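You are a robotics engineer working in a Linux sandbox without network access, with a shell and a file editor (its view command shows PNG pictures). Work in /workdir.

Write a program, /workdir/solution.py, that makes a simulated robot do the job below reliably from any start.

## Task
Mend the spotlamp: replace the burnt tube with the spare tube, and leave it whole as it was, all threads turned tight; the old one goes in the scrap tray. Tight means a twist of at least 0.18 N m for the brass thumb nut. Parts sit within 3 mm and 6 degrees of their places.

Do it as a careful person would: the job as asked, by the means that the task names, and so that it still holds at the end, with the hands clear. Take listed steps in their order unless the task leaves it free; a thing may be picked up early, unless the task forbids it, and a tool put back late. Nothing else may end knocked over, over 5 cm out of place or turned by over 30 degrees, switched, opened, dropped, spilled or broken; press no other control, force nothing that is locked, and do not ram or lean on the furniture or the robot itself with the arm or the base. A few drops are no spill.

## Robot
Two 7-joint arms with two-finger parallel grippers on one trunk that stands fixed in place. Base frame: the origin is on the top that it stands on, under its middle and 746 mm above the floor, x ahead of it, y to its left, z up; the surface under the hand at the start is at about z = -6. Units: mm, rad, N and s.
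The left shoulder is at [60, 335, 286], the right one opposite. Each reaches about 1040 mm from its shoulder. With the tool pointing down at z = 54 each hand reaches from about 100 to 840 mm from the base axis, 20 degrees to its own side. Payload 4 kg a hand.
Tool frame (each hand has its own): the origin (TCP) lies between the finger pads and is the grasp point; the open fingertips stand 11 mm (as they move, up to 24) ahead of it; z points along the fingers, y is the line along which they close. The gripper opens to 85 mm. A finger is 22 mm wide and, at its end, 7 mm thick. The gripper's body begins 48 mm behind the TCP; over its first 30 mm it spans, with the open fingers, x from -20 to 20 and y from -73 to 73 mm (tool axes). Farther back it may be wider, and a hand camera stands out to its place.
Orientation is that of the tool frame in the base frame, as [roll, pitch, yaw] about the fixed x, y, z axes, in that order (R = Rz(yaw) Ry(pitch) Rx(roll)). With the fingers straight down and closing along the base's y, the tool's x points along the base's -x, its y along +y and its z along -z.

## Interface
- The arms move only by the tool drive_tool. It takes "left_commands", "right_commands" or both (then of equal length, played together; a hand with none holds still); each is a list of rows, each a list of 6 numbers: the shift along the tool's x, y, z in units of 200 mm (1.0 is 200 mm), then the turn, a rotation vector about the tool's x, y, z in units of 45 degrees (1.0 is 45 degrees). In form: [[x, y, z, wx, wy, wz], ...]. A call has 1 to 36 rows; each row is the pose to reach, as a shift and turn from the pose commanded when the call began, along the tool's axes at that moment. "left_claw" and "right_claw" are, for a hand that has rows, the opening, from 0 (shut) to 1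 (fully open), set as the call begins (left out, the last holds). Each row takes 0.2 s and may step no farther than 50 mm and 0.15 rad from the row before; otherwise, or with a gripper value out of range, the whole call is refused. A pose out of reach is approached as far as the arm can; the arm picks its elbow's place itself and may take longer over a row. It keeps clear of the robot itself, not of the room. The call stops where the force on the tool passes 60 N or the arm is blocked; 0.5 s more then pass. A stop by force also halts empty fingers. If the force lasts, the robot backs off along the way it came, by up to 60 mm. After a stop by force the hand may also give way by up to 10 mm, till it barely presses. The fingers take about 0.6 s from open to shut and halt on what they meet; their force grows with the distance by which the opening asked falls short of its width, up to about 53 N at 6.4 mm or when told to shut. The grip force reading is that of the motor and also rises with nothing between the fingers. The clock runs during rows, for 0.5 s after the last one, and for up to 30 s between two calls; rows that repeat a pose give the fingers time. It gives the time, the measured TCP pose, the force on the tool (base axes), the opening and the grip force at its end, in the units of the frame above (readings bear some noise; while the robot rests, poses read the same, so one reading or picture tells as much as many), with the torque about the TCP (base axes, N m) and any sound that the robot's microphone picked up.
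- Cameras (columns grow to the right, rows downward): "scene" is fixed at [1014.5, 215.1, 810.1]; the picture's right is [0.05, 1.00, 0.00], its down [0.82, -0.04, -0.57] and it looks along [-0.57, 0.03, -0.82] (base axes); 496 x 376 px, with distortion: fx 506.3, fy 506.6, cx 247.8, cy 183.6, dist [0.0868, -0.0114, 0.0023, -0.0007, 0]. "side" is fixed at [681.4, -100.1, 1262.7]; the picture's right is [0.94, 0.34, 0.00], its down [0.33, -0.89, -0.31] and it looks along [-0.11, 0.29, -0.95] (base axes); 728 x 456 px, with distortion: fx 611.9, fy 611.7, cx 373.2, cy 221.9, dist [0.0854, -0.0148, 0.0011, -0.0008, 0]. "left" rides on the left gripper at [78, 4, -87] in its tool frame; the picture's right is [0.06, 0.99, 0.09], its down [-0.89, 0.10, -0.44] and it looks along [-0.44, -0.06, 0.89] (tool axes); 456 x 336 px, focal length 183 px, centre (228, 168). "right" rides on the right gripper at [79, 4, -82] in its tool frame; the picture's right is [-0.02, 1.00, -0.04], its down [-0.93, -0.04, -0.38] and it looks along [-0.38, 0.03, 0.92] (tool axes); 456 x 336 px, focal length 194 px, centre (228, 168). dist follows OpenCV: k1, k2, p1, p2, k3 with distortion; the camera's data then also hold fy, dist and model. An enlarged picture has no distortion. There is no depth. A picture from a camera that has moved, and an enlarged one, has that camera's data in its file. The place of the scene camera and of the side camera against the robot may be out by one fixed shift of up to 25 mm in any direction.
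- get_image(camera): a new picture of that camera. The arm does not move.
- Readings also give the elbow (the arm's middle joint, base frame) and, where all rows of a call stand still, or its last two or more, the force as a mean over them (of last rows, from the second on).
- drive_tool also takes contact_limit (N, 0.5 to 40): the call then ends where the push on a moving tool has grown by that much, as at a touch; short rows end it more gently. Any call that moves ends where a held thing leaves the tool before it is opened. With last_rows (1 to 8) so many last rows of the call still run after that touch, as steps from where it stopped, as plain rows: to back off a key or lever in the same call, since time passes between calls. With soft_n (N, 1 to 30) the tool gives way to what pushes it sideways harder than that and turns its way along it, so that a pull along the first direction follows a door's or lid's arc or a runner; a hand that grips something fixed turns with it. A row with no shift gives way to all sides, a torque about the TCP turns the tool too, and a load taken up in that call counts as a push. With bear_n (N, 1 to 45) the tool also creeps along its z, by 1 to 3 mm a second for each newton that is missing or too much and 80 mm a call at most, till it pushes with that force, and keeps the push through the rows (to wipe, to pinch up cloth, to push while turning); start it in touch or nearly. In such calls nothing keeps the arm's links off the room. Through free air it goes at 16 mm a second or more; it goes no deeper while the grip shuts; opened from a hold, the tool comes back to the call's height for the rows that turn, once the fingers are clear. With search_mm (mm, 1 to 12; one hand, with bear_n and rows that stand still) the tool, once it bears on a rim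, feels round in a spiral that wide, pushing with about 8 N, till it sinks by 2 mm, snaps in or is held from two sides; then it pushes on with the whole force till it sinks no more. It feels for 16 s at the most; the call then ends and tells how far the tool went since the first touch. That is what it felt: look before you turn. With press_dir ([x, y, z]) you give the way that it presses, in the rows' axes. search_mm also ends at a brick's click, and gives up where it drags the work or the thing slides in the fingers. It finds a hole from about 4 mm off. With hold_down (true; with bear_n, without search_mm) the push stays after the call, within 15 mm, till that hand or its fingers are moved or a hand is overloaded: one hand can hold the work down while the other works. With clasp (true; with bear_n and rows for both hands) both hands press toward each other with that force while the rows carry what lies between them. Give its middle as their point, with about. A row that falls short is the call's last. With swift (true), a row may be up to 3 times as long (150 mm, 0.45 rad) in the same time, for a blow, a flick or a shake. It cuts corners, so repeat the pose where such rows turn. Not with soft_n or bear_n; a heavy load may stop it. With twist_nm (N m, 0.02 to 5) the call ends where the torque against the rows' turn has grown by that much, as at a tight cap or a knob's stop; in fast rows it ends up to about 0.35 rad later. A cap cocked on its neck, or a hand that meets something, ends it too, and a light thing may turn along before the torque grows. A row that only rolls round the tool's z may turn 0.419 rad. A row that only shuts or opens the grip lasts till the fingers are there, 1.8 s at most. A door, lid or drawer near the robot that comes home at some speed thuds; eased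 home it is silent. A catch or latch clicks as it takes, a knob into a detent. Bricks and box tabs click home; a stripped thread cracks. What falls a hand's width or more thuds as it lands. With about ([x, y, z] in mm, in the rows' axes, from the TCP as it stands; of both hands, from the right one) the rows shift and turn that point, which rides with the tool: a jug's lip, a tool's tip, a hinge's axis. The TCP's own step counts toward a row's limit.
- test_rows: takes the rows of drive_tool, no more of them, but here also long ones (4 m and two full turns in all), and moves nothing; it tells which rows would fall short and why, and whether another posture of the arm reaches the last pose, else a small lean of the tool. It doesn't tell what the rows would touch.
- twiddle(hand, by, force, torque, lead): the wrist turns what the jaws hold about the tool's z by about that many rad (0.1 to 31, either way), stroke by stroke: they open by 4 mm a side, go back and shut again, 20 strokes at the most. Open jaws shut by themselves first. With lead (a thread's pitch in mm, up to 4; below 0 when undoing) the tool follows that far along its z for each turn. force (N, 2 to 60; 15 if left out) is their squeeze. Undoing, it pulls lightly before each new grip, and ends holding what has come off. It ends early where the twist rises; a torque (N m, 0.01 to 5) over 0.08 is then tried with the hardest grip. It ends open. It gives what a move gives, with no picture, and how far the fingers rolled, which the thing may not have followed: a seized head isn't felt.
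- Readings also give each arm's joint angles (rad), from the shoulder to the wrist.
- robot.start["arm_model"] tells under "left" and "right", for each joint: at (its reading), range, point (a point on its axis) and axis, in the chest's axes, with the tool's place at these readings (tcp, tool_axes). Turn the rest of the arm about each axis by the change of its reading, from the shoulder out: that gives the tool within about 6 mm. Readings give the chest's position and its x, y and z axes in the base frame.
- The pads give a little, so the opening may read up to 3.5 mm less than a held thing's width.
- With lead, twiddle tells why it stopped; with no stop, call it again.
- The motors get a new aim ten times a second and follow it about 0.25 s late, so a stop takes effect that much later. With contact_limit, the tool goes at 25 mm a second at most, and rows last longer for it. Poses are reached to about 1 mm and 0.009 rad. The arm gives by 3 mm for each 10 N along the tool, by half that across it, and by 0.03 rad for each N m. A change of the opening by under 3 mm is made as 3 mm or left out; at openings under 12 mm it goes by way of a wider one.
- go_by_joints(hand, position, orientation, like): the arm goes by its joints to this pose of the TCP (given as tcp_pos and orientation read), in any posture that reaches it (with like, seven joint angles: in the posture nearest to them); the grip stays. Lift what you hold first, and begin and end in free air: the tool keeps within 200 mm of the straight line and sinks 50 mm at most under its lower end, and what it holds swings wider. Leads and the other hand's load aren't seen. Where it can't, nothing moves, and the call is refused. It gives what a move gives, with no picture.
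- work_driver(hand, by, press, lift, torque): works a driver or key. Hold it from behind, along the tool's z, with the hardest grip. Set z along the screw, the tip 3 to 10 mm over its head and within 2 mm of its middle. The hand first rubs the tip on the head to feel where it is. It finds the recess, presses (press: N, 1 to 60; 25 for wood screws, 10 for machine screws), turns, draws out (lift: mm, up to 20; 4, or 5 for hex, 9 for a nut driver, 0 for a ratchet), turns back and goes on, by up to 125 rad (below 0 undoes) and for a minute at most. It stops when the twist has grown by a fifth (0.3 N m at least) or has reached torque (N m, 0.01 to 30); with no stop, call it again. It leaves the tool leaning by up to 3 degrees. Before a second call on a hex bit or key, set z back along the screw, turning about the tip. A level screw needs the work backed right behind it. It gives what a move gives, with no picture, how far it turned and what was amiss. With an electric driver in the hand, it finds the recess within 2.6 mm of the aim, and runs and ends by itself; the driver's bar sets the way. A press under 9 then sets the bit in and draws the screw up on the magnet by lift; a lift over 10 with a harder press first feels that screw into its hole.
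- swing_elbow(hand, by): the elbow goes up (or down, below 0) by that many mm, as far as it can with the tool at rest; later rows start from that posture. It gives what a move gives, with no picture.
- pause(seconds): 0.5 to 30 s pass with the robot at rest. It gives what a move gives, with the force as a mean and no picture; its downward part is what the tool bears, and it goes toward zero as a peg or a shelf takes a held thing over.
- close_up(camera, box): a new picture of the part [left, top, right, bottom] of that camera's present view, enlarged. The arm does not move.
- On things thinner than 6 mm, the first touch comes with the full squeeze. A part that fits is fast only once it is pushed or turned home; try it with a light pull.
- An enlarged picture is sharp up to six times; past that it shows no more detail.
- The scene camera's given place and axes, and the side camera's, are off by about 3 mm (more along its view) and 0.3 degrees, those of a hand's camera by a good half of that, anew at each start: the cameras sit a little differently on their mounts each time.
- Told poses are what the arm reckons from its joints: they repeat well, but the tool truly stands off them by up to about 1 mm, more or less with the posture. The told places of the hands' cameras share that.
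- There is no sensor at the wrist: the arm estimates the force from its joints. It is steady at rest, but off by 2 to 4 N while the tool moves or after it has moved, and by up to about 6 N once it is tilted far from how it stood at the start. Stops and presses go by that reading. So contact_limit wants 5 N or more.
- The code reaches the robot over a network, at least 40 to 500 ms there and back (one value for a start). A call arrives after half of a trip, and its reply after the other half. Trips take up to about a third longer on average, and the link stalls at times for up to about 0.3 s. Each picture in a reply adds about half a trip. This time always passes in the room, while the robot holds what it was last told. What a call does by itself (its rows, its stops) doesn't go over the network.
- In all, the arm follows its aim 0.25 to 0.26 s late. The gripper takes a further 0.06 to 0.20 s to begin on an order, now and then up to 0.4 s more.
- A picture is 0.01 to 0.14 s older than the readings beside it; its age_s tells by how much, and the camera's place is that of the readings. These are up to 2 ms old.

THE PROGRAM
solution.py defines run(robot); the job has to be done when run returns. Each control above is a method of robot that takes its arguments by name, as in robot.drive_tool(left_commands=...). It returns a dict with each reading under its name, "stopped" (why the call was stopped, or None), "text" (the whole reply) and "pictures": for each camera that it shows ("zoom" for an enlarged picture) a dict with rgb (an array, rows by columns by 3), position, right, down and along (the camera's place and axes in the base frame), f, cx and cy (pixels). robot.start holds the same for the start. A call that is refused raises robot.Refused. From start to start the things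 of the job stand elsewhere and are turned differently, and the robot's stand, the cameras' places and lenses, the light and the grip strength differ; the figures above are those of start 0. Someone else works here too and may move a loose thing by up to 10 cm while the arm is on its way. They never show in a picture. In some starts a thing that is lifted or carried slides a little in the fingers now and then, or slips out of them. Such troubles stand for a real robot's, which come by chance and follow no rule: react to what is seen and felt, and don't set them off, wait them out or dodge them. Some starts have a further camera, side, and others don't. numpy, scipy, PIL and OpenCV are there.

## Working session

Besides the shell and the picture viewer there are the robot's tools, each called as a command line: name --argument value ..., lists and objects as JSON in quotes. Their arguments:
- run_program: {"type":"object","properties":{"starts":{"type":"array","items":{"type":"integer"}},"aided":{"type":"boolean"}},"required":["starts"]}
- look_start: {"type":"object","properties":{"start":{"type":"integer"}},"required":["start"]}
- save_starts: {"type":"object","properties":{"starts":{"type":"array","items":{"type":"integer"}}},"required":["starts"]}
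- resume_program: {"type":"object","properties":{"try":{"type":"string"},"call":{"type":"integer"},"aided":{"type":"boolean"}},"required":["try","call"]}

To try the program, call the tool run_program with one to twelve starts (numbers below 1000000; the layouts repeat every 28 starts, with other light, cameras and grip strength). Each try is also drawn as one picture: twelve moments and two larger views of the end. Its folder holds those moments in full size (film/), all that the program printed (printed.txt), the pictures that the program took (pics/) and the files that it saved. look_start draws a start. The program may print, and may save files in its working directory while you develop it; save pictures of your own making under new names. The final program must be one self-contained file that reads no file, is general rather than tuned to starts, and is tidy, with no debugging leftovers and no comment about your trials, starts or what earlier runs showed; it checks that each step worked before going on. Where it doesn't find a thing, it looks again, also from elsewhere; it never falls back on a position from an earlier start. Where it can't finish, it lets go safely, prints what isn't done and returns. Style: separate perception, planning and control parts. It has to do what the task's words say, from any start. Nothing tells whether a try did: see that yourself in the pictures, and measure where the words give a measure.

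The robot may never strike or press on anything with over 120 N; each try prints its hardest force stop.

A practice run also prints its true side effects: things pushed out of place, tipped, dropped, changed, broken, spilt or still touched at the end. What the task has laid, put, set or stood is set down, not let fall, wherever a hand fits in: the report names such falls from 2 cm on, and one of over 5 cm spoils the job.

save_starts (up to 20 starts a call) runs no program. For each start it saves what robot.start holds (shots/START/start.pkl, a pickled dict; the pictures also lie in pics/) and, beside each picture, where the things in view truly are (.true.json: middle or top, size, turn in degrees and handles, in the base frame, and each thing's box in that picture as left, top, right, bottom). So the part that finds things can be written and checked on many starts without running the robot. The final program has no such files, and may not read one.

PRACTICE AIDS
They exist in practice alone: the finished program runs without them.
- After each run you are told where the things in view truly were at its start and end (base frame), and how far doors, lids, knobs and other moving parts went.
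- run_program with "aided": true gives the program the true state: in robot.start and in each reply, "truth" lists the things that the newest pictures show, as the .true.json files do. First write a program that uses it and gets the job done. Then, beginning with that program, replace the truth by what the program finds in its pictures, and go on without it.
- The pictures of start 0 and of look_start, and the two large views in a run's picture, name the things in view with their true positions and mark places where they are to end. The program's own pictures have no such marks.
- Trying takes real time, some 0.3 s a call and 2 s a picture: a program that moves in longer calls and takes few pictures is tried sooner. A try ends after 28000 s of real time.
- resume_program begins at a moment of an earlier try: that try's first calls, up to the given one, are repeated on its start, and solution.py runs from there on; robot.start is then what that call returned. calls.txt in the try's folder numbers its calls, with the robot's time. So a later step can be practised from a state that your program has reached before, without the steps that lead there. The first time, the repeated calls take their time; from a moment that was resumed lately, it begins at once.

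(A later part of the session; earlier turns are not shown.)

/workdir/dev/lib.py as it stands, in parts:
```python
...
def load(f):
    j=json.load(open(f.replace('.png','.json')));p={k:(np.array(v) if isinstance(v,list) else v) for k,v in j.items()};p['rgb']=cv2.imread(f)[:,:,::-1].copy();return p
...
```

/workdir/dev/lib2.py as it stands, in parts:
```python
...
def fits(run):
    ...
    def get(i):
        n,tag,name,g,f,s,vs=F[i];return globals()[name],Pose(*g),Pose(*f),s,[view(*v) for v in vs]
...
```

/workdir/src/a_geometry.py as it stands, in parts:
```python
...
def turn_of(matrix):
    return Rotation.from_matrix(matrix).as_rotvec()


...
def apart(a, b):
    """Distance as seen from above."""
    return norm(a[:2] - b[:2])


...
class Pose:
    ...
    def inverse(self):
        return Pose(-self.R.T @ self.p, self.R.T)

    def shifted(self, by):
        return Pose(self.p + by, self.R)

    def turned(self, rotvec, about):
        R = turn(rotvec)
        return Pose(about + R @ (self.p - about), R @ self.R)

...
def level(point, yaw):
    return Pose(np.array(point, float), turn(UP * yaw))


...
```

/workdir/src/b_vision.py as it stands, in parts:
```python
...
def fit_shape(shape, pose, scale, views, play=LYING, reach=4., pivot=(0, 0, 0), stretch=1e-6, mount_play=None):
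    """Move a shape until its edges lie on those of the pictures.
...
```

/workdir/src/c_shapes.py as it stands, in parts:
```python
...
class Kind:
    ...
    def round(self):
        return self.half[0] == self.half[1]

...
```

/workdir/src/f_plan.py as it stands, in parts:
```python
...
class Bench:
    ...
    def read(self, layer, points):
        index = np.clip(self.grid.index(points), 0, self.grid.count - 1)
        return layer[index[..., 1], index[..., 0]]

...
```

View /workdir/runs/015_start20/film.png

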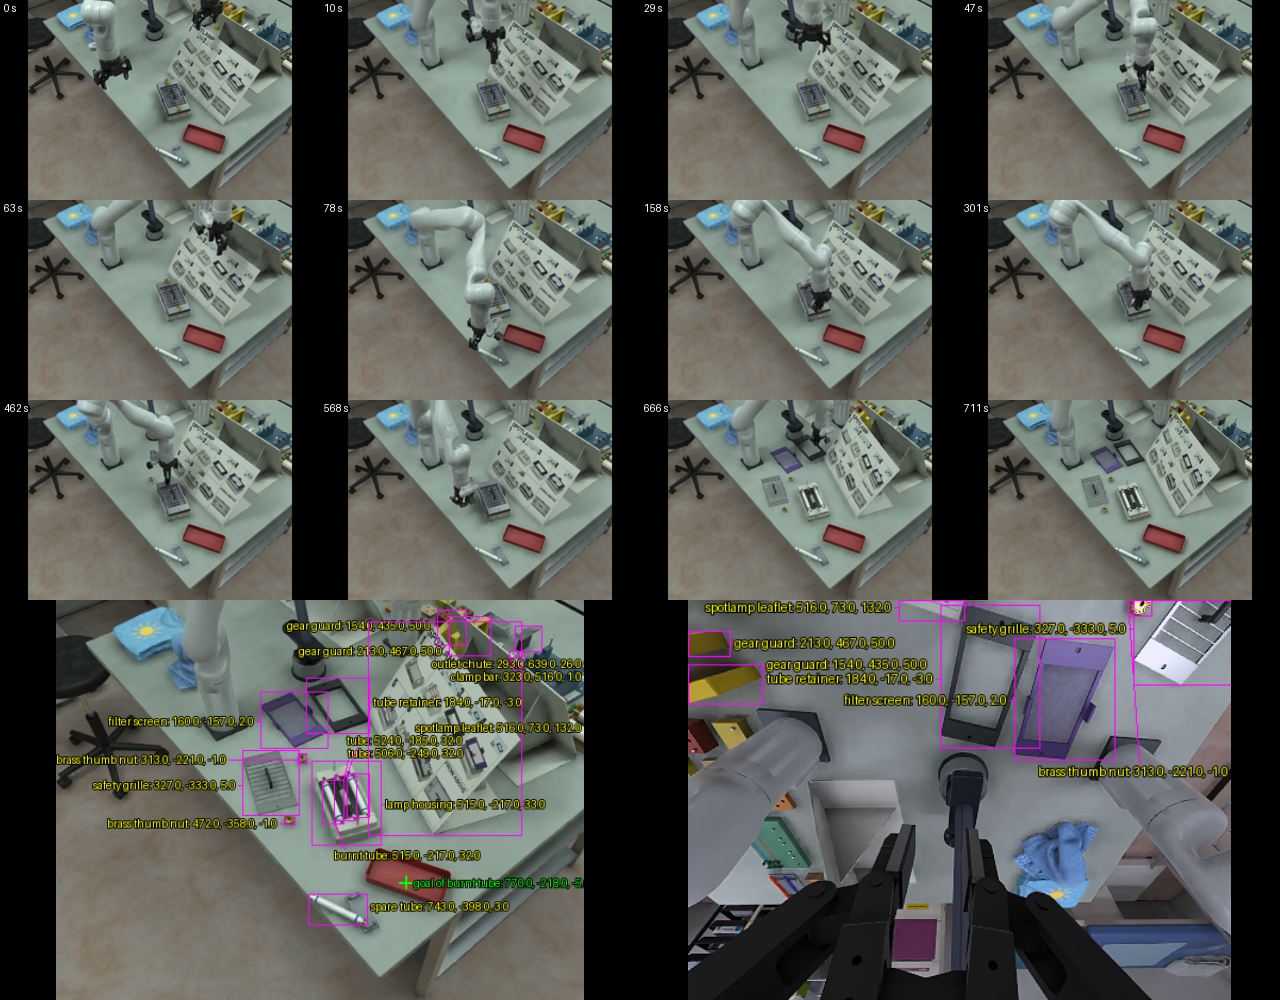

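```bash
cd /workdir && grep -nE "^(13[0-9]|14[0-9]|15[0-9]) " runs/015_start20/log.txt | sed -E "s/[',]//g; s/ +/ /g" | cut -c1-140; python3 dev/lib2.py 015_start20 20 18
```

```text
111:132 drive r 6 {right_: 0.22} t 604.9 [530.9 -161.0 117.8] h-16.7 [-0.2 -0.2] F [-0.5 -0.1 2.5] Tz 0.02 w 19.5 g 0.1 j -0.688 
113:135 drive r 8 {contac: 6.5} t 607.6 [530.9 -161.5 86.1] h-16.7 [-0.2 -0.2] F [-0.2 -0.8 2.5] Tz 0.12 w 19.2 g 0.1 j -0.689 
115:136 drive r 2 t 608.6 [530.9 -161.4 86.1] h-16.7 [-0.2 -0.2] F [-0.1 -0.7 2.5] Tz 0.11 w 19.2 g 0.1 j -0.689 
116:137 drive r 3 {right_: 0.0} t 610.2 [531.1 -161.3 86.3] h-16.6 [-0.2 -0.2] F [-1.3 -0.9 2.2] Tz 0.12 w 4.8 g 68.6 j -0.689 
117:138 drive r 6 {contac: 12} t 612.0 [531.6 -161.1 114.3] h-16.6 [ 0.1 -0.3] F [-1.3 -1.2 -0.7] Tz -0.19 w 4.8 g 69.6 j -0.682 
118:139 drive r 21 t 616.9 [159.9 -100.9 69.6] h-1.5 [-0.1 0.2] F [-0.7 -1.2 0.1] Tz 0.06 w 4.8 g 69.5 j -1.41 
121:142 drive r 4 t 618.7 [161.3 -99.7 59.8] h-1.0 [ 0.3 -0.5] F [-1.1 -0.8 0.3] Tz 0.02 w 4.8 g 69.2 j -1.44 
122:143 drive r 21 {contac: 6.5} t 622.8 [160.9 -99.2 24.0] h-0.9 [ 0.1 -0.4] F [-3.7 -1.1 -0.2] Tz 0.01 w 4.8 g 69.2 j -1.47 STOP stopped i
124:144 drive r 3 {right_: 0.2} t 624.2 [161.4 -99.7 23.8] h-1.0 [-0. -0.4] F [-1.1 -1.5 1.1] Tz 0.0 w 16.6 g 0.1 j -1.47 
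125:145 drive r 5 t 625.8 [161.2 -99.9 53.6] h-1.0 [-0. -0.4] F [-0.9 -1.7 -0.3] Tz -0.22 w 16.6 g 0.1 j -1.44 
127:146 drive r 13 {right_: 1.0} t 629.1 [480.2 -202.6 145.6] h-16.6 [0.4 0.1] F [-0.6 -0.1 2.8] Tz -0.07 w 84.8 g 0.1 j -0.599 
129:149 drive r 6 {right_: 0.27} t 631.4 [530.1 -167.4 99.4] h-17.1 [ 0.1 -0.3] F [-0.5 -0.1 1.6] Tz -0.09 w 22.4 g 0.0 j -0.651 
130:150 drive r 2 t 632.4 [529.5 -168.2 99.5] h-16.6 [-0.2 -0.1] F [-0.7 0.1 1.4] Tz -0.11 w 22.4 g 0.0 j -0.648 
132:153 drive r 8 {contac: 6.5} t 635.0 [529.6 -167.8 67.7] h-16.7 [-0.3 -0.2] F [0.0 -0.2 1.6] Tz -0.08 w 22.4 g 0.1 j -0.667 
134:154 drive r 3 {right_: 0.0} t 636.6 [529.4 -167.9 67.8] h-16.6 [-0.3 -0.2] F [0.1 -0.5 1.6] Tz -0.08 w 9.0 g 71.3 j -0.665 
135:155 drive r 8 {contac: 12} t 638.8 [530.2 -168.1 108.2] h-16.7 [-0.2 -0.2] F [-0.5 -0.5 0.4] Tz -0.17 w 9.0 g 72.2 j -0.658 
137:156 drive r 25 t 644.5 [184.5 38.7 61.6] h-1.7 [-0.4 -0.3] F [-1.6 -2.0 2.9] Tz -0.17 w 9.0 g 71.5 j -1.45 
140:159 drive r 4 t 646.3 [186.1 35.1 54.6] h-1.9 [-0.8 1.3] F [-4.2 -6.6 8.6] Tz -0.64 w 9.0 g 71.8 j -1.415 
```

View /workdir/view/a.png

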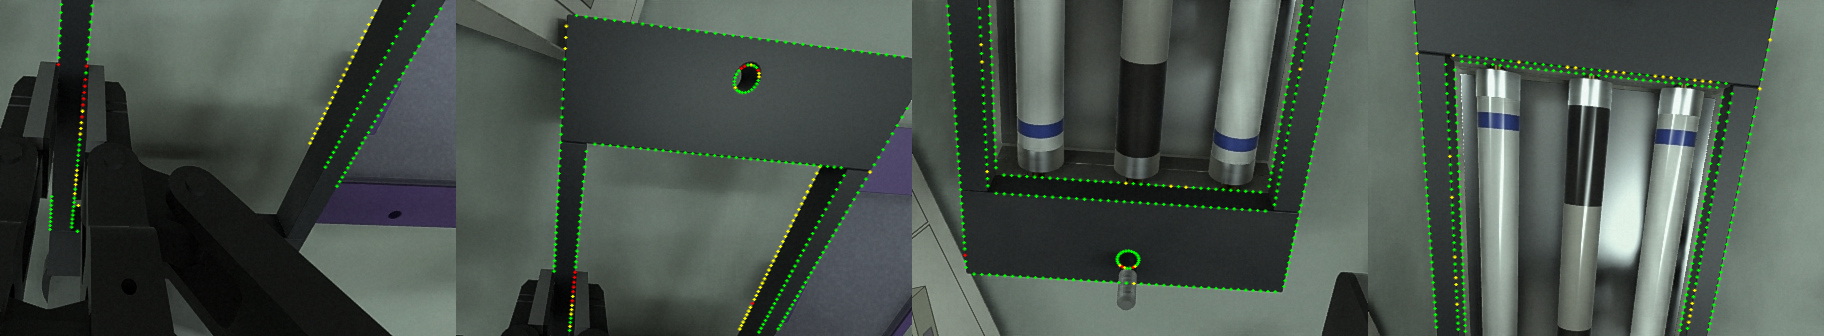

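```bash
cd /workdir && cat dev/lib2.py | head -40; sed -n '/^def bare_table/,$p' src/d_find.py; python3 - <<'E'
import json,glob
for s in (0,1,10,13,18,19,20):
    T={t['name']:t for f in glob.glob(f'shots/{s}/pics/*.true.json') for t in (lambda j: j if isinstance(j,list) else j['things'])(json.load(open(f)))}
    print(s,[ (t['centre'],t['size'],t['yaw'],t.get('tilt'),t.get('foot_top_z')) for n,t in T.items() if 'spotlamp leaflet' in n])
E
```

```text
exec(open('/workdir/dev/lib.py').read())
def fits(run):
    F,P=pickle.load(open(glob.glob(f'/workdir/runs/{run}*/fits.pkl')[0],'rb'))
    def pic(n): return dict(P[n],rgb=cv2.imdecode(P[n]['rgb'],1)[:,:,::-1].copy())
    def view(n,mount,tool,w,light,wide=False):
        p=pic(n)
        if wide: p=dict(pic(n-3),rgb=np.vstack([np.hstack([pic(n-3)['rgb'],pic(n-2)['rgb']]),np.hstack([pic(n-1)['rgb'],p['rgb']])]))
        return View(p,mount,tool and Pose(*tool),w,light)
    def get(i):
        n,tag,name,g,f,s,vs=F[i];return globals()[name],Pose(*g),Pose(*f),s,[view(*v) for v in vs]
    return F,P,get,view
def show(run,idx,cols=4,k=1):
    F,P,get,_=fits(run);ims=[]
    for i in idx:
        kind,g,f,s,V=get(i);ims+=[overlay(getattr(kind,'shape',kind),f,s,v,k) for v in V]
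    sheet(ims,cols)
if __name__=='__main__' and len(sys.argv)>2 and sys.argv[0].endswith('lib2.py'): show(sys.argv[1],list(map(int,sys.argv[2:])))
def all_views(run,mount=None,light=None):
    """every picture of a run as a View with its tool pose (from the log); stitched ones under their last call"""
    import re
    F,P,get,view=fits(run);T={}
    for l in open(glob.glob(f'/workdir/runs/{run}*/log.txt')[0]):
        m=re.match(r'(\d+) \w+ [lr] .* t [\d.]+ (\[.*?\]) h(\S+) \[(.*?)\] F .* w (\S+) g',l)
        if m: T[int(m[1])]=((vec(*eval(m[2])),tool_axes(np.radians(float(m[3])),np.radians([*map(float,m[4].split()),0]))),float(m[5]))
    out={}
    for n in P:
        k=max([t for t in T if t<n],default=None)
        if k is None: continue
        wide=all(n-j in P and abs(P[n-j]['f']-P[n]['f'])<.01 for j in range(4)) and P[n]['cx']<1
        v=view(n,mount,T[k][0],T[k][1],light,wide);v.kind='wide' if wide else 'plain' if abs(P[n]['cx']-228)<.01 and P[n]['f']<230 else 'zoom';out[n]=v
    return out
def bare_table(views, grid, lamp):
    """The cells that show as plain table: even in tone and of the colour that surrounds the lamp."""
    points = grid.points(lamp.p[2])
    local = np.abs(lamp.inverse()(points))
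    gap = np.maximum(local[..., 0] - BASE_X, local[..., 1] - BASE_Y)
    layers = []
    for view in views:
        tone = np.log(view.smooth + 12)
        rough = norm(tone - cv2.GaussianBlur(tone, (0, 0), 2.), axis=2)
        tint = cv2.GaussianBlur(tone[..., ::2] - tone[..., 1:2], (0, 0), 1.5)
        pixels = view.project(points).astype(np.float32)
        rough, tint = (cv2.remap(image, pixels, None, cv2.INTER_NEAREST)
                       for image in (cv2.blur(rough, (3, 3)), tint))
        layers.append((view.shows(points), rough, tint))
    near = [shown & (gap > 20) & (gap < 110) for shown, _, _ in layers]
    grain = np.percentile(np.concatenate([layer[1][cells] for layer, cells in zip(layers, near)]), 20)
    colour = np.median(np.concatenate([tint[cells & (rough < 2 * grain)]
                                       for (_, rough, tint), cells in zip(layers, near)]), 0)
    bare = np.zeros(gap.shape, bool)
    for shown, rough, tint in layers:
        plain = shown & (rough < 0.015 + 2.2 * grain) & (norm(tint - colour, axis=2) < 0.09)
        labels, count = ndimage.label(ndimage.binary_opening(plain, iterations=2))
        if count:
            sizes = ndimage.sum(gap < 300, labels, np.arange(1, count + 1))
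            bare |= labels == 1 + sizes.argmax()
    return bare


def tall_things(pairs, table):
    """Points on patterned things that stand high over the table, found by parallax in pairs of views."""
    points = [np.empty((0, 3))]
    for one, two in pairs:
        greys = [cv2.cvtColor(view.rgb, cv2.COLOR_RGB2GRAY) for view in (one, two)]
        corners = cv2.goodFeaturesToTrack(greys[0], 700, 0.01, 5).reshape(-1, 2)
        expected = two.project(one.on_plane(corners, table + 130)).astype(np.float32)
        tracked, found, _ = cv2.calcOpticalFlowPyrLK(*greys, corners, expected, winSize=(13, 13), maxLevel=2,
                                                     flags=cv2.OPTFLOW_USE_INITIAL_FLOW)
        a, b, base = one.ray(corners), two.ray(tracked), two.eye - one.eye
        across = np.cross(a, b)
        met = one.eye + a * ((np.cross(base, b) * across).sum(1) / ((across ** 2).sum(1) + 1e-9))[:, None]
        alike = [cv2.matchTemplate(*(cv2.getRectSubPix(grey, (13, 13), pixel) for grey, pixel in zip(greys, pixels)),
                                   cv2.TM_CCOEFF_NORMED)[0, 0] > 0.85 for pixels in zip(corners, tracked)]
        points.append(met[(found[:, 0] > 0) & alike & (np.abs(unit(across) @ base) < 1.2)
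                          & one.shows(met) & two.shows(met)])
    points = np.concatenate(points)
    points = points[(points[:, 2] > table + 50) & (points[:, 2] < table + 310)]
    return points[KDTree(points).query_ball_point(points, 25, return_length=True) > 4]


0 [([348.0, 508.0, 118.0], [391.0, 179.0, 247.0], 41.0, 0, [-6.0, 241.0])]
1 [([362.0, 527.0, 122.0], [403.0, 185.0, 255.0], 50.0, 0, [-6.0, 249.0])]
10 [([586.0, 215.0, 133.0], [424.0, 194.0, 268.0], 11.0, 0, [-1.0, 267.0])]
13 [([363.0, 546.0, 141.0], [455.0, 208.0, 287.0], 46.0, 0, [-3.0, 284.0])]
18 [([276.0, 562.0, 117.0], [397.0, 182.0, 251.0], 55.0, 0, [-8.0, 243.0])]
19 [([487.0, 422.0, 122.0], [397.0, 182.0, 251.0], 44.0, 0, [-3.0, 247.0])]
20 [([530.0, 0.0, 132.0], [449.0, 206.0, 283.0], 3.0, 0, [-9.0, 274.0])]
```

```bash
cd /workdir && cat >> dev/lib2.py <<'E'
def state(run,step):
    import zlib,io
    class U(pickle.Unpickler):
        def persistent_load(s,i): return None if i=='robot' else globals()[i]
    f=sorted(glob.glob(f'/workdir/runs/{run}/state_{step}_*.bin'))[0]
    return U(io.BytesIO(zlib.decompress(open(f,'rb').read()))).load()
def true_things(s):
    import json
    return {t['name']:t for f in glob.glob(f'/workdir/shots/{s if s<40 else s%28}/pics/*.true.json') for t in (lambda j: j if isinstance(j,list) else j['things'])(json.load(open(f)))}
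def bench_map(b,lamp,places,s,k=3,paths=()):
    im=np.repeat(np.repeat(np.where(b.low[...,None],(200,200,200),(90,90,90)).astype(np.uint8),k,0),k,1).copy()
    px=lambda p:np.round((np.asarray(p)[...,:2]-b.grid.origin)/b.grid.cell*k).astype(np.int32)
    for p in sorted(b.tall.data,key=lambda p:p[2]): cv2.circle(im,tuple(map(int,px(p))),1,(int(np.clip(p[2],0,255)),0,int(255-np.clip(p[2],0,255))),-1)
    rect=lambda pose,h,c:cv2.polylines(im,[px(pose(np.array([(1,1,0),(1,-1,0),(-1,-1,0),(-1,1,0)])*vec(*h,0)))],True,c,1)
    for n,t in true_things(s).items():
        if t['size'][2]>45 and 'lamp h' not in n: rect(level(t['centre'],np.radians(t['yaw'])),np.array(t['size'][:2])/2,(255,255,0))
    for kind,pose in [(HOUSING,lamp)]+list(places): rect(pose,np.multiply(kind.half,b.scale),(0,120,0))
    for path in paths: cv2.polylines(im,[px([p.p for p in path])],False,(0,0,0),1)
    for p in (*SHOULDERS.values(),vec(0,0,0)): cv2.circle(im,tuple(map(int,px(p))),20,(0,0,0),2)
    a,c=px(vec(-20,lamp.p[1]-480,0)),px(vec(940,lamp.p[1]+480,0))
    return cv2.resize(im[max(a[1],0):c[1],max(a[0],0):c[0]][::-1],(600,600),interpolation=cv2.INTER_AREA)
E
cat > /tmp/m.py <<'E'
exec(open('/workdir/dev/lib2.py').read())
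ims=[]
for s in (20,1,0):
    J=state(f'015_start{s}',1);f=J['fitter']
    ims.append(bench_map(f.bench,f.lamp,[(p.kind,p.aside or p.pose) for p in f.parts if p.aside or p.pose],s))
cv2.imwrite('/workdir/view/a.png',np.hstack(ims)[:,:,::-1])
E
python3 /tmp/m.py
```

```text
Traceback (most recent call last):
  File "/tmp/m.py", line 5, in <module>
    ims.append(bench_map(f.bench,f.lamp,[(p.kind,p.aside or p.pose) for p in f.parts if p.aside or p.pose],s))
               ~~~~~~~~~^^^^^^^^^^^^^^^^^^^^^^^^^^^^^^^^^^^^^^^^^^^^^^^^^^^^^^^^^^^^^^^^^^^^^^^^^^^^^^^^^^^^^
  File "<string>", line 47, in bench_map
IndexError: list index out of range
```

View /workdir/view/a.png

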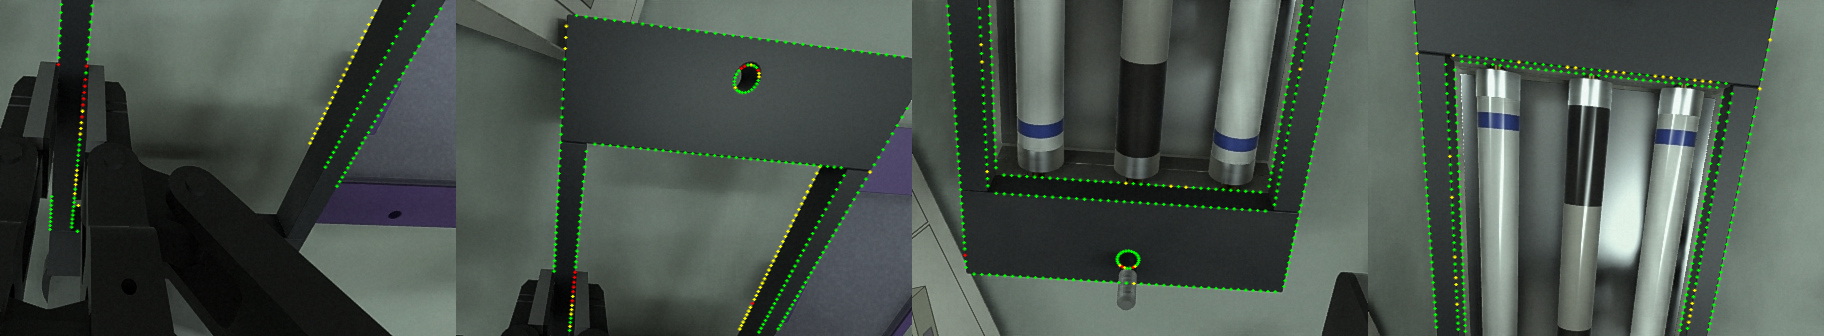

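```bash
cd /workdir && sed -i "s/if t\['size'\]\[2\]>45/if len(t['size'])>2 and t['size'][2]>45/" dev/lib2.py && python3 /tmp/m.py && echo ok
```

```text
ok
```

View /workdir/view/a.png

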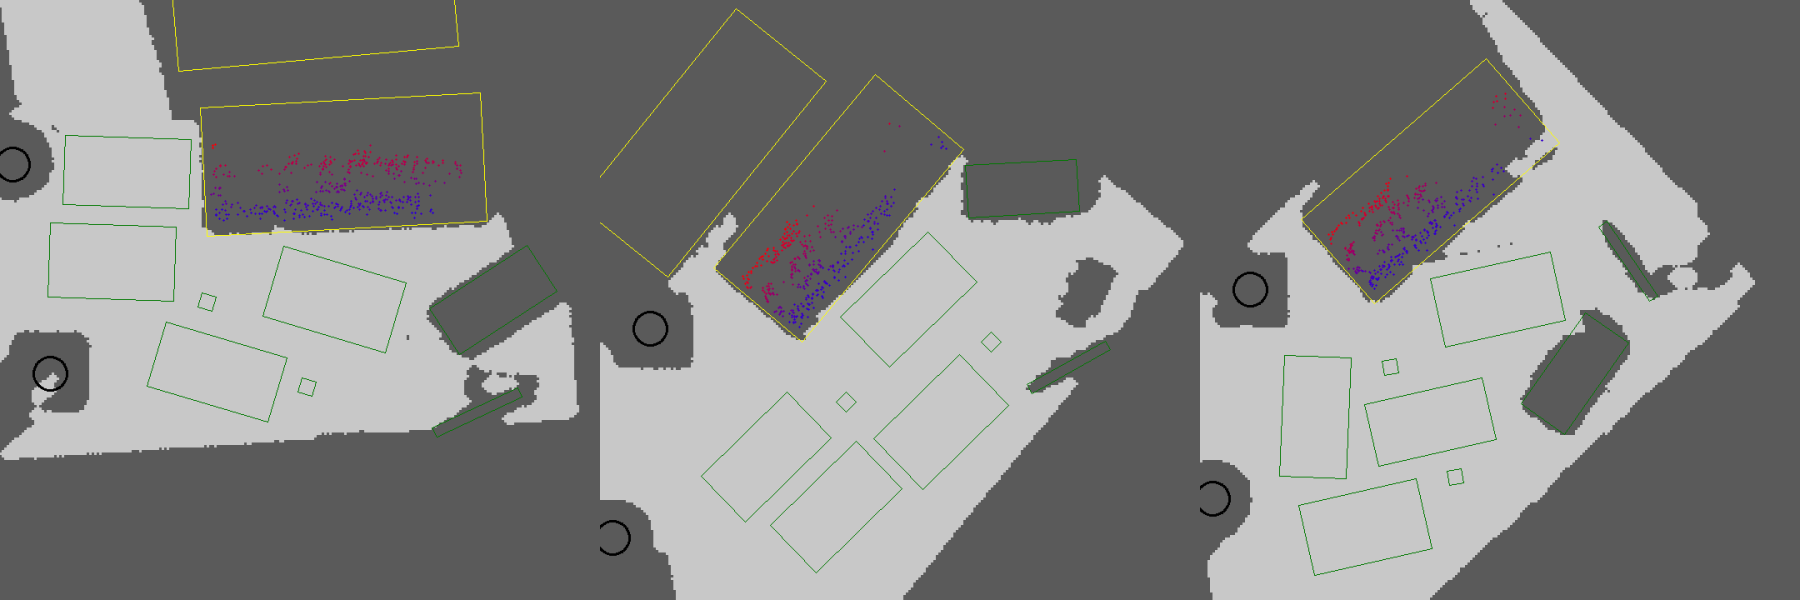

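```bash
cd /workdir && cat > /tmp/t.py <<'E'
exec(open('/workdir/dev/lib2.py').read())
import time
F,P,get,_=fits('015_start1/')
kind,g,f,s,V=get(19)
tool=V[0].tool;pivot=g.inverse()(tool((0,0,18)));print('pivot',pivot)
best=None
for pitch in np.arange(-0.3,0.31,0.05):
  for z in (0,-4):
    st=g.turned(pitch*g.R[:,1],g(pivot)).shifted(z*UP)
    t=time.time();ft=fit_shape(kind.shape,st,s,V,kind.slack,4.,pivot)
    print('%.2f %d sup %.2f snug %.2f'%(pitch,z,ft.support,ft.snugness),ft.pose.p,np.degrees(turn_of(g.R.T@ft.pose.R)),ft.pose(pivot)-g(pivot),'%.2fs'%(time.time()-t))
E
python3 /tmp/t.py; sed -n '/^def match_edges/,/^def misses/p' src/b_vision.py
```

```text
def match_edges(shape, pose, scale, view, reach):
    """Seek the picture's edge across each model edge, up to `reach` mm to either side."""
    local, tangents, numbers = shape.outline(pose.inverse()(view.eye) / scale)
    shown = view.shows(pose(local * scale))
    if shown.sum() < 4:
        return None
    local, tangents, numbers = local[shown], tangents[shown], numbers[shown]
    points = pose(local * scale)
    pixels = view.project(points)
    along = unit(view.project(points + 0.1 * tangents @ pose.R.T) - pixels)
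    normals = along[:, ::-1] * (1, -1)
    span = np.clip(reach * view.pixels_per_mm(points), 1.5, 40)[:, None]
    steps = np.arange(-np.ceil(span.max()) - 1, np.ceil(span.max()) + 1.1, 0.5)
    lines = pixels[:, None] + steps[:, None] * normals[:, None]
    profile = np.mean([view.colours(lines + k * along[:, None]) for k in (-1.5, 0, 1.5)], 0)
    change = profile[:, 2:] - profile[:, :-2]
    grey = change.mean(2, keepdims=True)
    strength = np.hypot(grey[..., 0], 1.2 * norm(change - grey, axis=2))
    strength *= np.sqrt(150 / (profile[:, 1:-1].mean(2) + 30))
    before, here, after, steps = strength[:, :-2], strength[:, 1:-1], strength[:, 2:], steps[2:-2]
    peaks = (here >= before) & (here > after) & (np.abs(steps) <= span)
    best = (peaks * np.sqrt(here) * np.exp(-0.7 * (steps / span) ** 2)).argmax(1)
    pick = np.arange(len(best)), best
    bend = np.maximum(2 * here[pick] - before[pick] - after[pick], 1e-6)
    offsets = steps[best] + np.clip(0.25 * (after[pick] - before[pick]) / bend, -0.25, 0.25)
    weights = peaks[pick] * np.clip((here[pick] - 2.5) / 6, 0, 1)
    return Matches(view, local, normals, pixels + offsets[:, None] * normals, weights, numbers)


def misses(found, pose, scale):Traceback (most recent call last):
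  File "/tmp/t.py", line 3, in <module>
    F,P,get,_=fits('015_start1/')
              ~~~~^^^^^^^^^^^^^^^
  File "<string>", line 3, in fits
IndexError: list index out of range
```

```bash
cd /workdir && sed -i "s#{run}\*/#{run}/#g" dev/lib2.py && sed -i "s#015_start1/#015_start1#" /tmp/t.py && python3 /tmp/t.py
```

```text
pivot [  0.41 -47.96   8.96]
-0.30 0 sup 0.48 snug 0.24 [361.38  50.6   34.88] [  0.94 -15.78  -1.3 ] [-1.62 -2.41 -1.68] 0.03s
-0.30 -4 sup 0.46 snug 0.22 [361.35  50.87  31.06] [  0.5  -14.39  -1.27] [-1.57 -1.98 -5.06] 0.03s
-0.25 0 sup 0.48 snug 0.23 [361.35  50.67  34.48] [  1.16 -14.99  -1.19] [-1.46 -2.2  -2.2 ] 0.03s
-0.25 -4 sup 0.48 snug 0.22 [361.35  50.76  31.23] [  0.29 -13.96  -1.27] [-1.56 -2.04 -4.7 ] 0.03s
-0.20 0 sup 0.52 snug 0.24 [360.5   49.2   35.98] [ -0.11 -10.05  -0.91] [-1.84 -2.97  0.56] 0.03s
-0.20 -4 sup 0.51 snug 0.22 [361.07  49.83  32.26] [ -0.87 -11.94  -1.08] [-1.72 -2.6  -2.61] 0.03s
-0.15 0 sup 0.51 snug 0.23 [360.75  49.63  35.09] [ 0.16 -8.61 -0.82] [-1.33 -2.35 -0.51] 0.03s
-0.15 -4 sup 0.48 snug 0.23 [361.08  49.54  32.44] [-1.51 -8.64 -0.83] [-1.29 -2.34 -1.78] 0.03s
-0.10 0 sup 0.65 snug 0.36 [363.81  51.78  36.82] [-1.38 -3.83 -0.46] [2.26 0.65 2.61] 0.03s
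-0.10 -4 sup 0.66 snug 0.35 [360.33  52.26  29.12] [ 4.34 -0.42 -1.35] [-0.74  0.53 -9.89] 0.02s
-0.05 0 sup 0.56 snug 0.31 [362.39  50.58  36.21] [-0.64  0.82 -0.42] [ 1.52 -0.07  1.4 ] 0.02s
-0.05 -4 sup 0.65 snug 0.32 [360.35  52.09  29.49] [ 4.06 -0.06 -1.19] [-0.6   0.49 -9.28] 0.02s
-0.00 0 sup 0.55 snug 0.24 [361.09  50.98  31.54] [ 3.25  1.12 -0.75] [ 0.45 -0.2  -6.54] 0.02s
-0.00 -4 sup 0.64 snug 0.31 [360.39  52.01  29.49] [ 4.21 -0.   -1.15] [-0.51  0.44 -9.4 ] 0.02s
0.05 0 sup 0.48 snug 0.24 [361.28  49.82  36.14] [ 1.    5.19 -0.43] [ 1.06 -0.56 -0.08] 0.03s
0.05 -4 sup 0.46 snug 0.24 [361.24  49.87  34.08] [ 0.83  4.51 -0.55] [ 0.86 -0.63 -1.98] 0.02s
0.10 0 sup 0.47 snug 0.25 [361.14  49.75  35.57] [ 1.23  5.94 -0.5 ] [ 0.98 -0.62 -0.85] 0.02s
0.10 -4 sup 0.61 snug 0.30 [361.06  49.09  33.41] [-1.36  6.98 -0.24] [ 0.95 -0.66 -0.88] 0.03s
0.15 0 sup 0.61 snug 0.30 [361.2   49.07  36.38] [-1.08  9.17 -0.05] [ 1.47 -0.37  1.8 ] 0.03s
0.15 -4 sup 0.63 snug 0.26 [361.13  49.    33.53] [-2.02  7.3  -0.08] [ 1.08 -0.52 -0.22] 0.03s
0.20 0 sup 0.61 snug 0.27 [361.3   49.    36.89] [-1.75  9.69  0.16] [ 1.71 -0.15  2.84] 0.03s
0.20 -4 sup 0.66 snug 0.31 [360.84  49.33  34.23] [-4.08  7.74 -0.36] [0.44 0.05 2.18] 0.03s
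0.25 0 sup 0.59 snug 0.29 [361.38  48.99  38.12] [-3.82 10.7   0.43] [1.86 0.49 5.73] 0.03s
0.25 -4 sup 0.52 snug 0.22 [360.12  49.47  31.67] [-2.52  9.47 -0.87] [-0.18 -0.18 -1.68] 0.02s
0.30 0 sup 0.55 snug 0.17 [360.57  49.55  34.91] [-2.71 11.2  -0.66] [0.59 0.27 1.65] 0.02s
0.30 -4 sup 0.44 snug 0.19 [359.17  50.02  29.05] [-0.35 11.42 -1.61] [-1.16 -0.21 -6.11] 0.02s
```

```bash
cd /workdir && grep -h -i "twidd" runs/*/log.txt runs/*/printed.txt 2>/dev/null | grep -oE "STOP[^[]*" | sort | uniq -c; grep -h -iE "slip" runs/*/printed.txt runs/*/log.txt | cut -c1-260 | head; sed -n '/^def guess_places/,/^def bare_table/p' src/d_find.py; cat src/a_geometry.py | sed -n '1,126p'
```

```text
      8 STOP it has come off its thread and is still held 
      1 STOP the grip shut on nothing 
      7 STOP the twist at the wrist rose to the torque asked for 
def guess_places(kind, scale, view, foot, centre, radius):
    """Rough poses, best first, at which a wide picture seems to show such a part lying at this height."""
    z = foot + kind.top * scale
    if kind.round:
        guesses = [level(at_height(view.on_plane(pixels.mean(0), z - 5), foot), 0.)
                   for pixels in blobs(view, "gold", z, (13, 50))]
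    else:
        guesses = search_shape(kind.shape, scale, view, foot, kind.top, centre, radius,
                               np.linspace(0, np.pi, 72, endpoint=False), count=8, cell=2.)
    if kind is SPARE:
        span = 2 * BAND_X * scale
        guesses += [pose.shifted(-5 * UP) for pose in paired_blobs(view, "blue", z + 5, (2, 18), (0.9 * span, 1.2 * span))]
    fits = [fit_shape(kind.shape, guess, scale, [view], kind.play if kind.tubular else LYING, 7.)
            for guess in guesses if apart(guess.p, centre) < radius]
    shares = [colour_share(kind, fit.pose, scale, [view]) for fit in fits]
    rated = [(fit.support + 0.4 * share, fit.pose) for fit, share in zip(fits, shares) if share > 0.2]
    trace("rated", [(round(r, 2), g.p.round()) for r, g in sorted(rated, key=lambda pair: -pair[0])[:3]])  # DEV
    return distinct([pose for rating, pose in sorted(rated, key=lambda pair: -pair[0]) if rating > 0.65], 12)


def fit_shut_lamp(guess, view):
    """The shut lamp's pose and size in one picture from above; the two are not yet told apart well."""
    yaws = guess.yaw + np.arange(-0.2, 0.21, 0.025)
    fits = [fit_shape(SHUT_LAMP, pose, scale, [view], stretch=0.05) for scale in np.arange(0.91, 1.14, 0.03)
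            for pose in search_shape(SHUT_LAMP, scale, view, guess.p[2], NUT_SEAT, guess.p, 50, yaws, 1)]
    return max(fits, key=lambda fit: fit.support, default=Fit(guess, 1.))


def burnt_seat(lamp, scale, views):
    """Which of the lamp's seats holds the tube whose ends are blackened."""
    def brightness(y):
        marks = lamp((BURNT.marks + (0, y, SEAT_Z)) * scale)
        return np.median(np.concatenate([view.colours(view.project(marks))[view.shows(marks)] for view in views]))

    ranked = sorted(SEAT_Y, key=brightness)
    return ranked[0] if brightness(ranked[0]) < 0.7 * brightness(ranked[1]) else None


def bare_table(views, grid, lamp):
"""Mend the spotlamp: open it, swap the burnt tube for the spare and close it again.

Perception fits edge models of the parts to the hand camera's pictures, planning chooses the arm,
the grips and the places to lay parts aside, and control carries the steps out and checks them.
Lengths are in mm, angles in rad.
"""
from contextlib import suppress
from dataclasses import dataclass, replace
from itertools import combinations, product, takewhile, zip_longest

import cv2
import numpy as np
from scipy import ndimage
from scipy.spatial import KDTree
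from scipy.spatial.transform import Rotation

# ======================================================================================
# Geometry
# ======================================================================================

EX, EY, UP = np.eye(3)
norm = np.linalg.norm


class Trouble(Exception):
    """A step could not be done."""


def vec(*values):
    return np.array(values, float)


def unit(v):
    return v / np.maximum(norm(v, axis=-1, keepdims=True), 1e-9)


def wrap(angle, period=2 * np.pi):
    return (angle + period / 2) % period - period / 2


def turn(rotvec):
    return Rotation.from_rotvec(rotvec).as_matrix()


def turn_of(matrix):
    return Rotation.from_matrix(matrix).as_rotvec()


def bearing(v):
    return np.arctan2(v[1], v[0])


def towards(angle):
    return vec(np.cos(angle), np.sin(angle), 0)


def at_height(point, z):
    return vec(point[0], point[1], z)


def apart(a, b):
    """Distance as seen from above."""
    return norm(a[:2] - b[:2])


@dataclass
class Pose:
    p: np.ndarray
    R: np.ndarray

    def __call__(self, points):
        return np.asarray(points, float) @ self.R.T + self.p

    def __mul__(self, other):
        return Pose(self(other.p), self.R @ other.R)

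    def inverse(self):
        return Pose(-self.R.T @ self.p, self.R.T)

    def shifted(self, by):
        return Pose(self.p + by, self.R)

    def turned(self, rotvec, about):
        R = turn(rotvec)
        return Pose(about + R @ (self.p - about), R @ self.R)

    def part_way(self, share):
        return Pose(share * self.p, turn(share * turn_of(self.R)))

    def half_turned(self):
        """The same place, turned end for end."""
        return Pose(self.p, self.R @ np.diag([-1., -1., 1.]))

    def facing(self, direction):
        """Of the two ways round, the one whose x axis lies nearer to the direction."""
        return self if self.R[:, 0] @ direction >= 0 else self.half_turned()

    @property
    def yaw(self):
        return bearing(self.R[:, 0])

    @property
    def tilt(self):
        return np.arccos(np.clip(self.R[2, 2], -1, 1))


def level(point, yaw):
    return Pose(np.array(point, float), turn(UP * yaw))


def tool_axes(heading, lean=(0., 0., 0.)):
    """Fingers down with the tool's x (the camera's side) along the heading, then leant."""
    return turn(lean) @ turn(UP * heading) @ np.diag([1., -1., -1.])


def heading_and_lean(R):
    axis = np.cross(-UP, R[:, 2])
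    lean = unit(axis) * np.arctan2(norm(axis), -R[2, 2])
    return bearing(turn(-lean) @ R[:, 0]), lean


def tip_ahead(opening):
    """How far the fingertips stand ahead of the TCP: they swing on links as the grip opens."""
    return np.interp(opening, (0, 20, 40, 60, 85), (24, 23.7, 22, 18.5, 11))
```

```bash
cd /workdir && cat > /tmp/t.py <<'E'
exec(open('/workdir/dev/lib2.py').read())
for s in range(28):
    T=true_things(s);L=T.get('spotlamp leaflet')
    if not L: print(s,'-');continue
    P=level(L['centre'],np.radians(L['yaw'])).inverse();h=np.array(L['size'][:2])/2
    o=[]
    for n in ('lamp housing','scrap tray','spare tube'):
        if n in T: q=P(T[n]['centre']);o.append('%s u%+4.0f v%+4.0f'%(n[:5],abs(q[0])-h[0],q[1]+h[1]))
    tall=[(n,t['size'][2],int(apart(vec(*t['centre']),vec(*T['lamp housing']['centre'])))) for n,t in T.items() if len(t['size'])>2 and t['foot_top_z'][1]>40 and n not in('spotlamp leaflet','lamp housing','tube','tube retainer','filter screen','safety grille','brass thumb nut','burnt tube') and apart(vec(*t['centre']),vec(*T['lamp housing']['centre']))<450]
    print(s,*o,tall)
E
python3 /tmp/t.py
```

```text
0 lamp  u-153 v-124 scrap u-168 v-294 spare u -40 v-215 []
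1 lamp  u-162 v -86 scrap u +11 v-111 spare u-160 v-352 [('ointment mill leaflet', 255.0, 414)]
2 lamp  u-170 v-181 scrap u  -8 v-124 spare u -13 v-325 []
3 lamp  u-125 v-195 scrap u -85 v-145 spare u -35 v-283 []
4 lamp  u-190 v-257 scrap u +38 v-139 spare u-129 v -83 []
5 lamp  u -60 v-162 scrap u -63 v-124 spare u-124 v-264 []
6 lamp  u -69 v-217 spare u-109 v -57 []
7 lamp  u -41 v-210 scrap u-170 v -87 spare u-193 v-276 []
8 lamp  u -92 v-191 spare u-176 v-203 []
9 lamp  u -19 v-195 spare u-213 v-296 []
10 lamp  u-208 v-148 spare u-196 v-319 []
11 lamp  u -58 v-223 scrap u -84 v-162 spare u -72 v-301 []
12 lamp  u-193 v-158 spare u-121 v-341 []
13 lamp  u-178 v-117 scrap u  -6 v-113 spare u -70 v-334 []
14 lamp  u -89 v-210 scrap u -36 v-163 spare u -56 v-314 []
15 lamp  u-171 v-269 scrap u-112 v-100 spare u +74 v-189 []
16 lamp  u-100 v-179 scrap u -92 v-116 spare u -19 v-351 []
17 lamp  u -74 v-233 scrap u -90 v-140 spare u-142 v-320 []
18 lamp  u-101 v-148 scrap u-116 v-170 spare u +18 v-214 []
19 lamp  u -50 v-305 scrap u-130 v-118 spare u -84 v-273 []
20 lamp  u-198 v-113 spare u -33 v-306 []
21 lamp  u-131 v-180 scrap u  +2 v-120 spare u -18 v-293 []
22 lamp  u-196 v-259 spare u -41 v-272 []
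23 lamp  u -75 v-211 scrap u -76 v-124 spare u-214 v-207 []
24 lamp  u  -4 v-171 scrap u-211 v-143 spare u-197 v-347 []
25 lamp  u-171 v-185 scrap u +64 v-141 spare u  -4 v-358 []
26 lamp  u-204 v-156 spare u +10 v-364 []
27 lamp  u -67 v-119 scrap u -59 v-146 spare u -63 v-294 [('ointment mill leaflet', 258.0, 443)]
```

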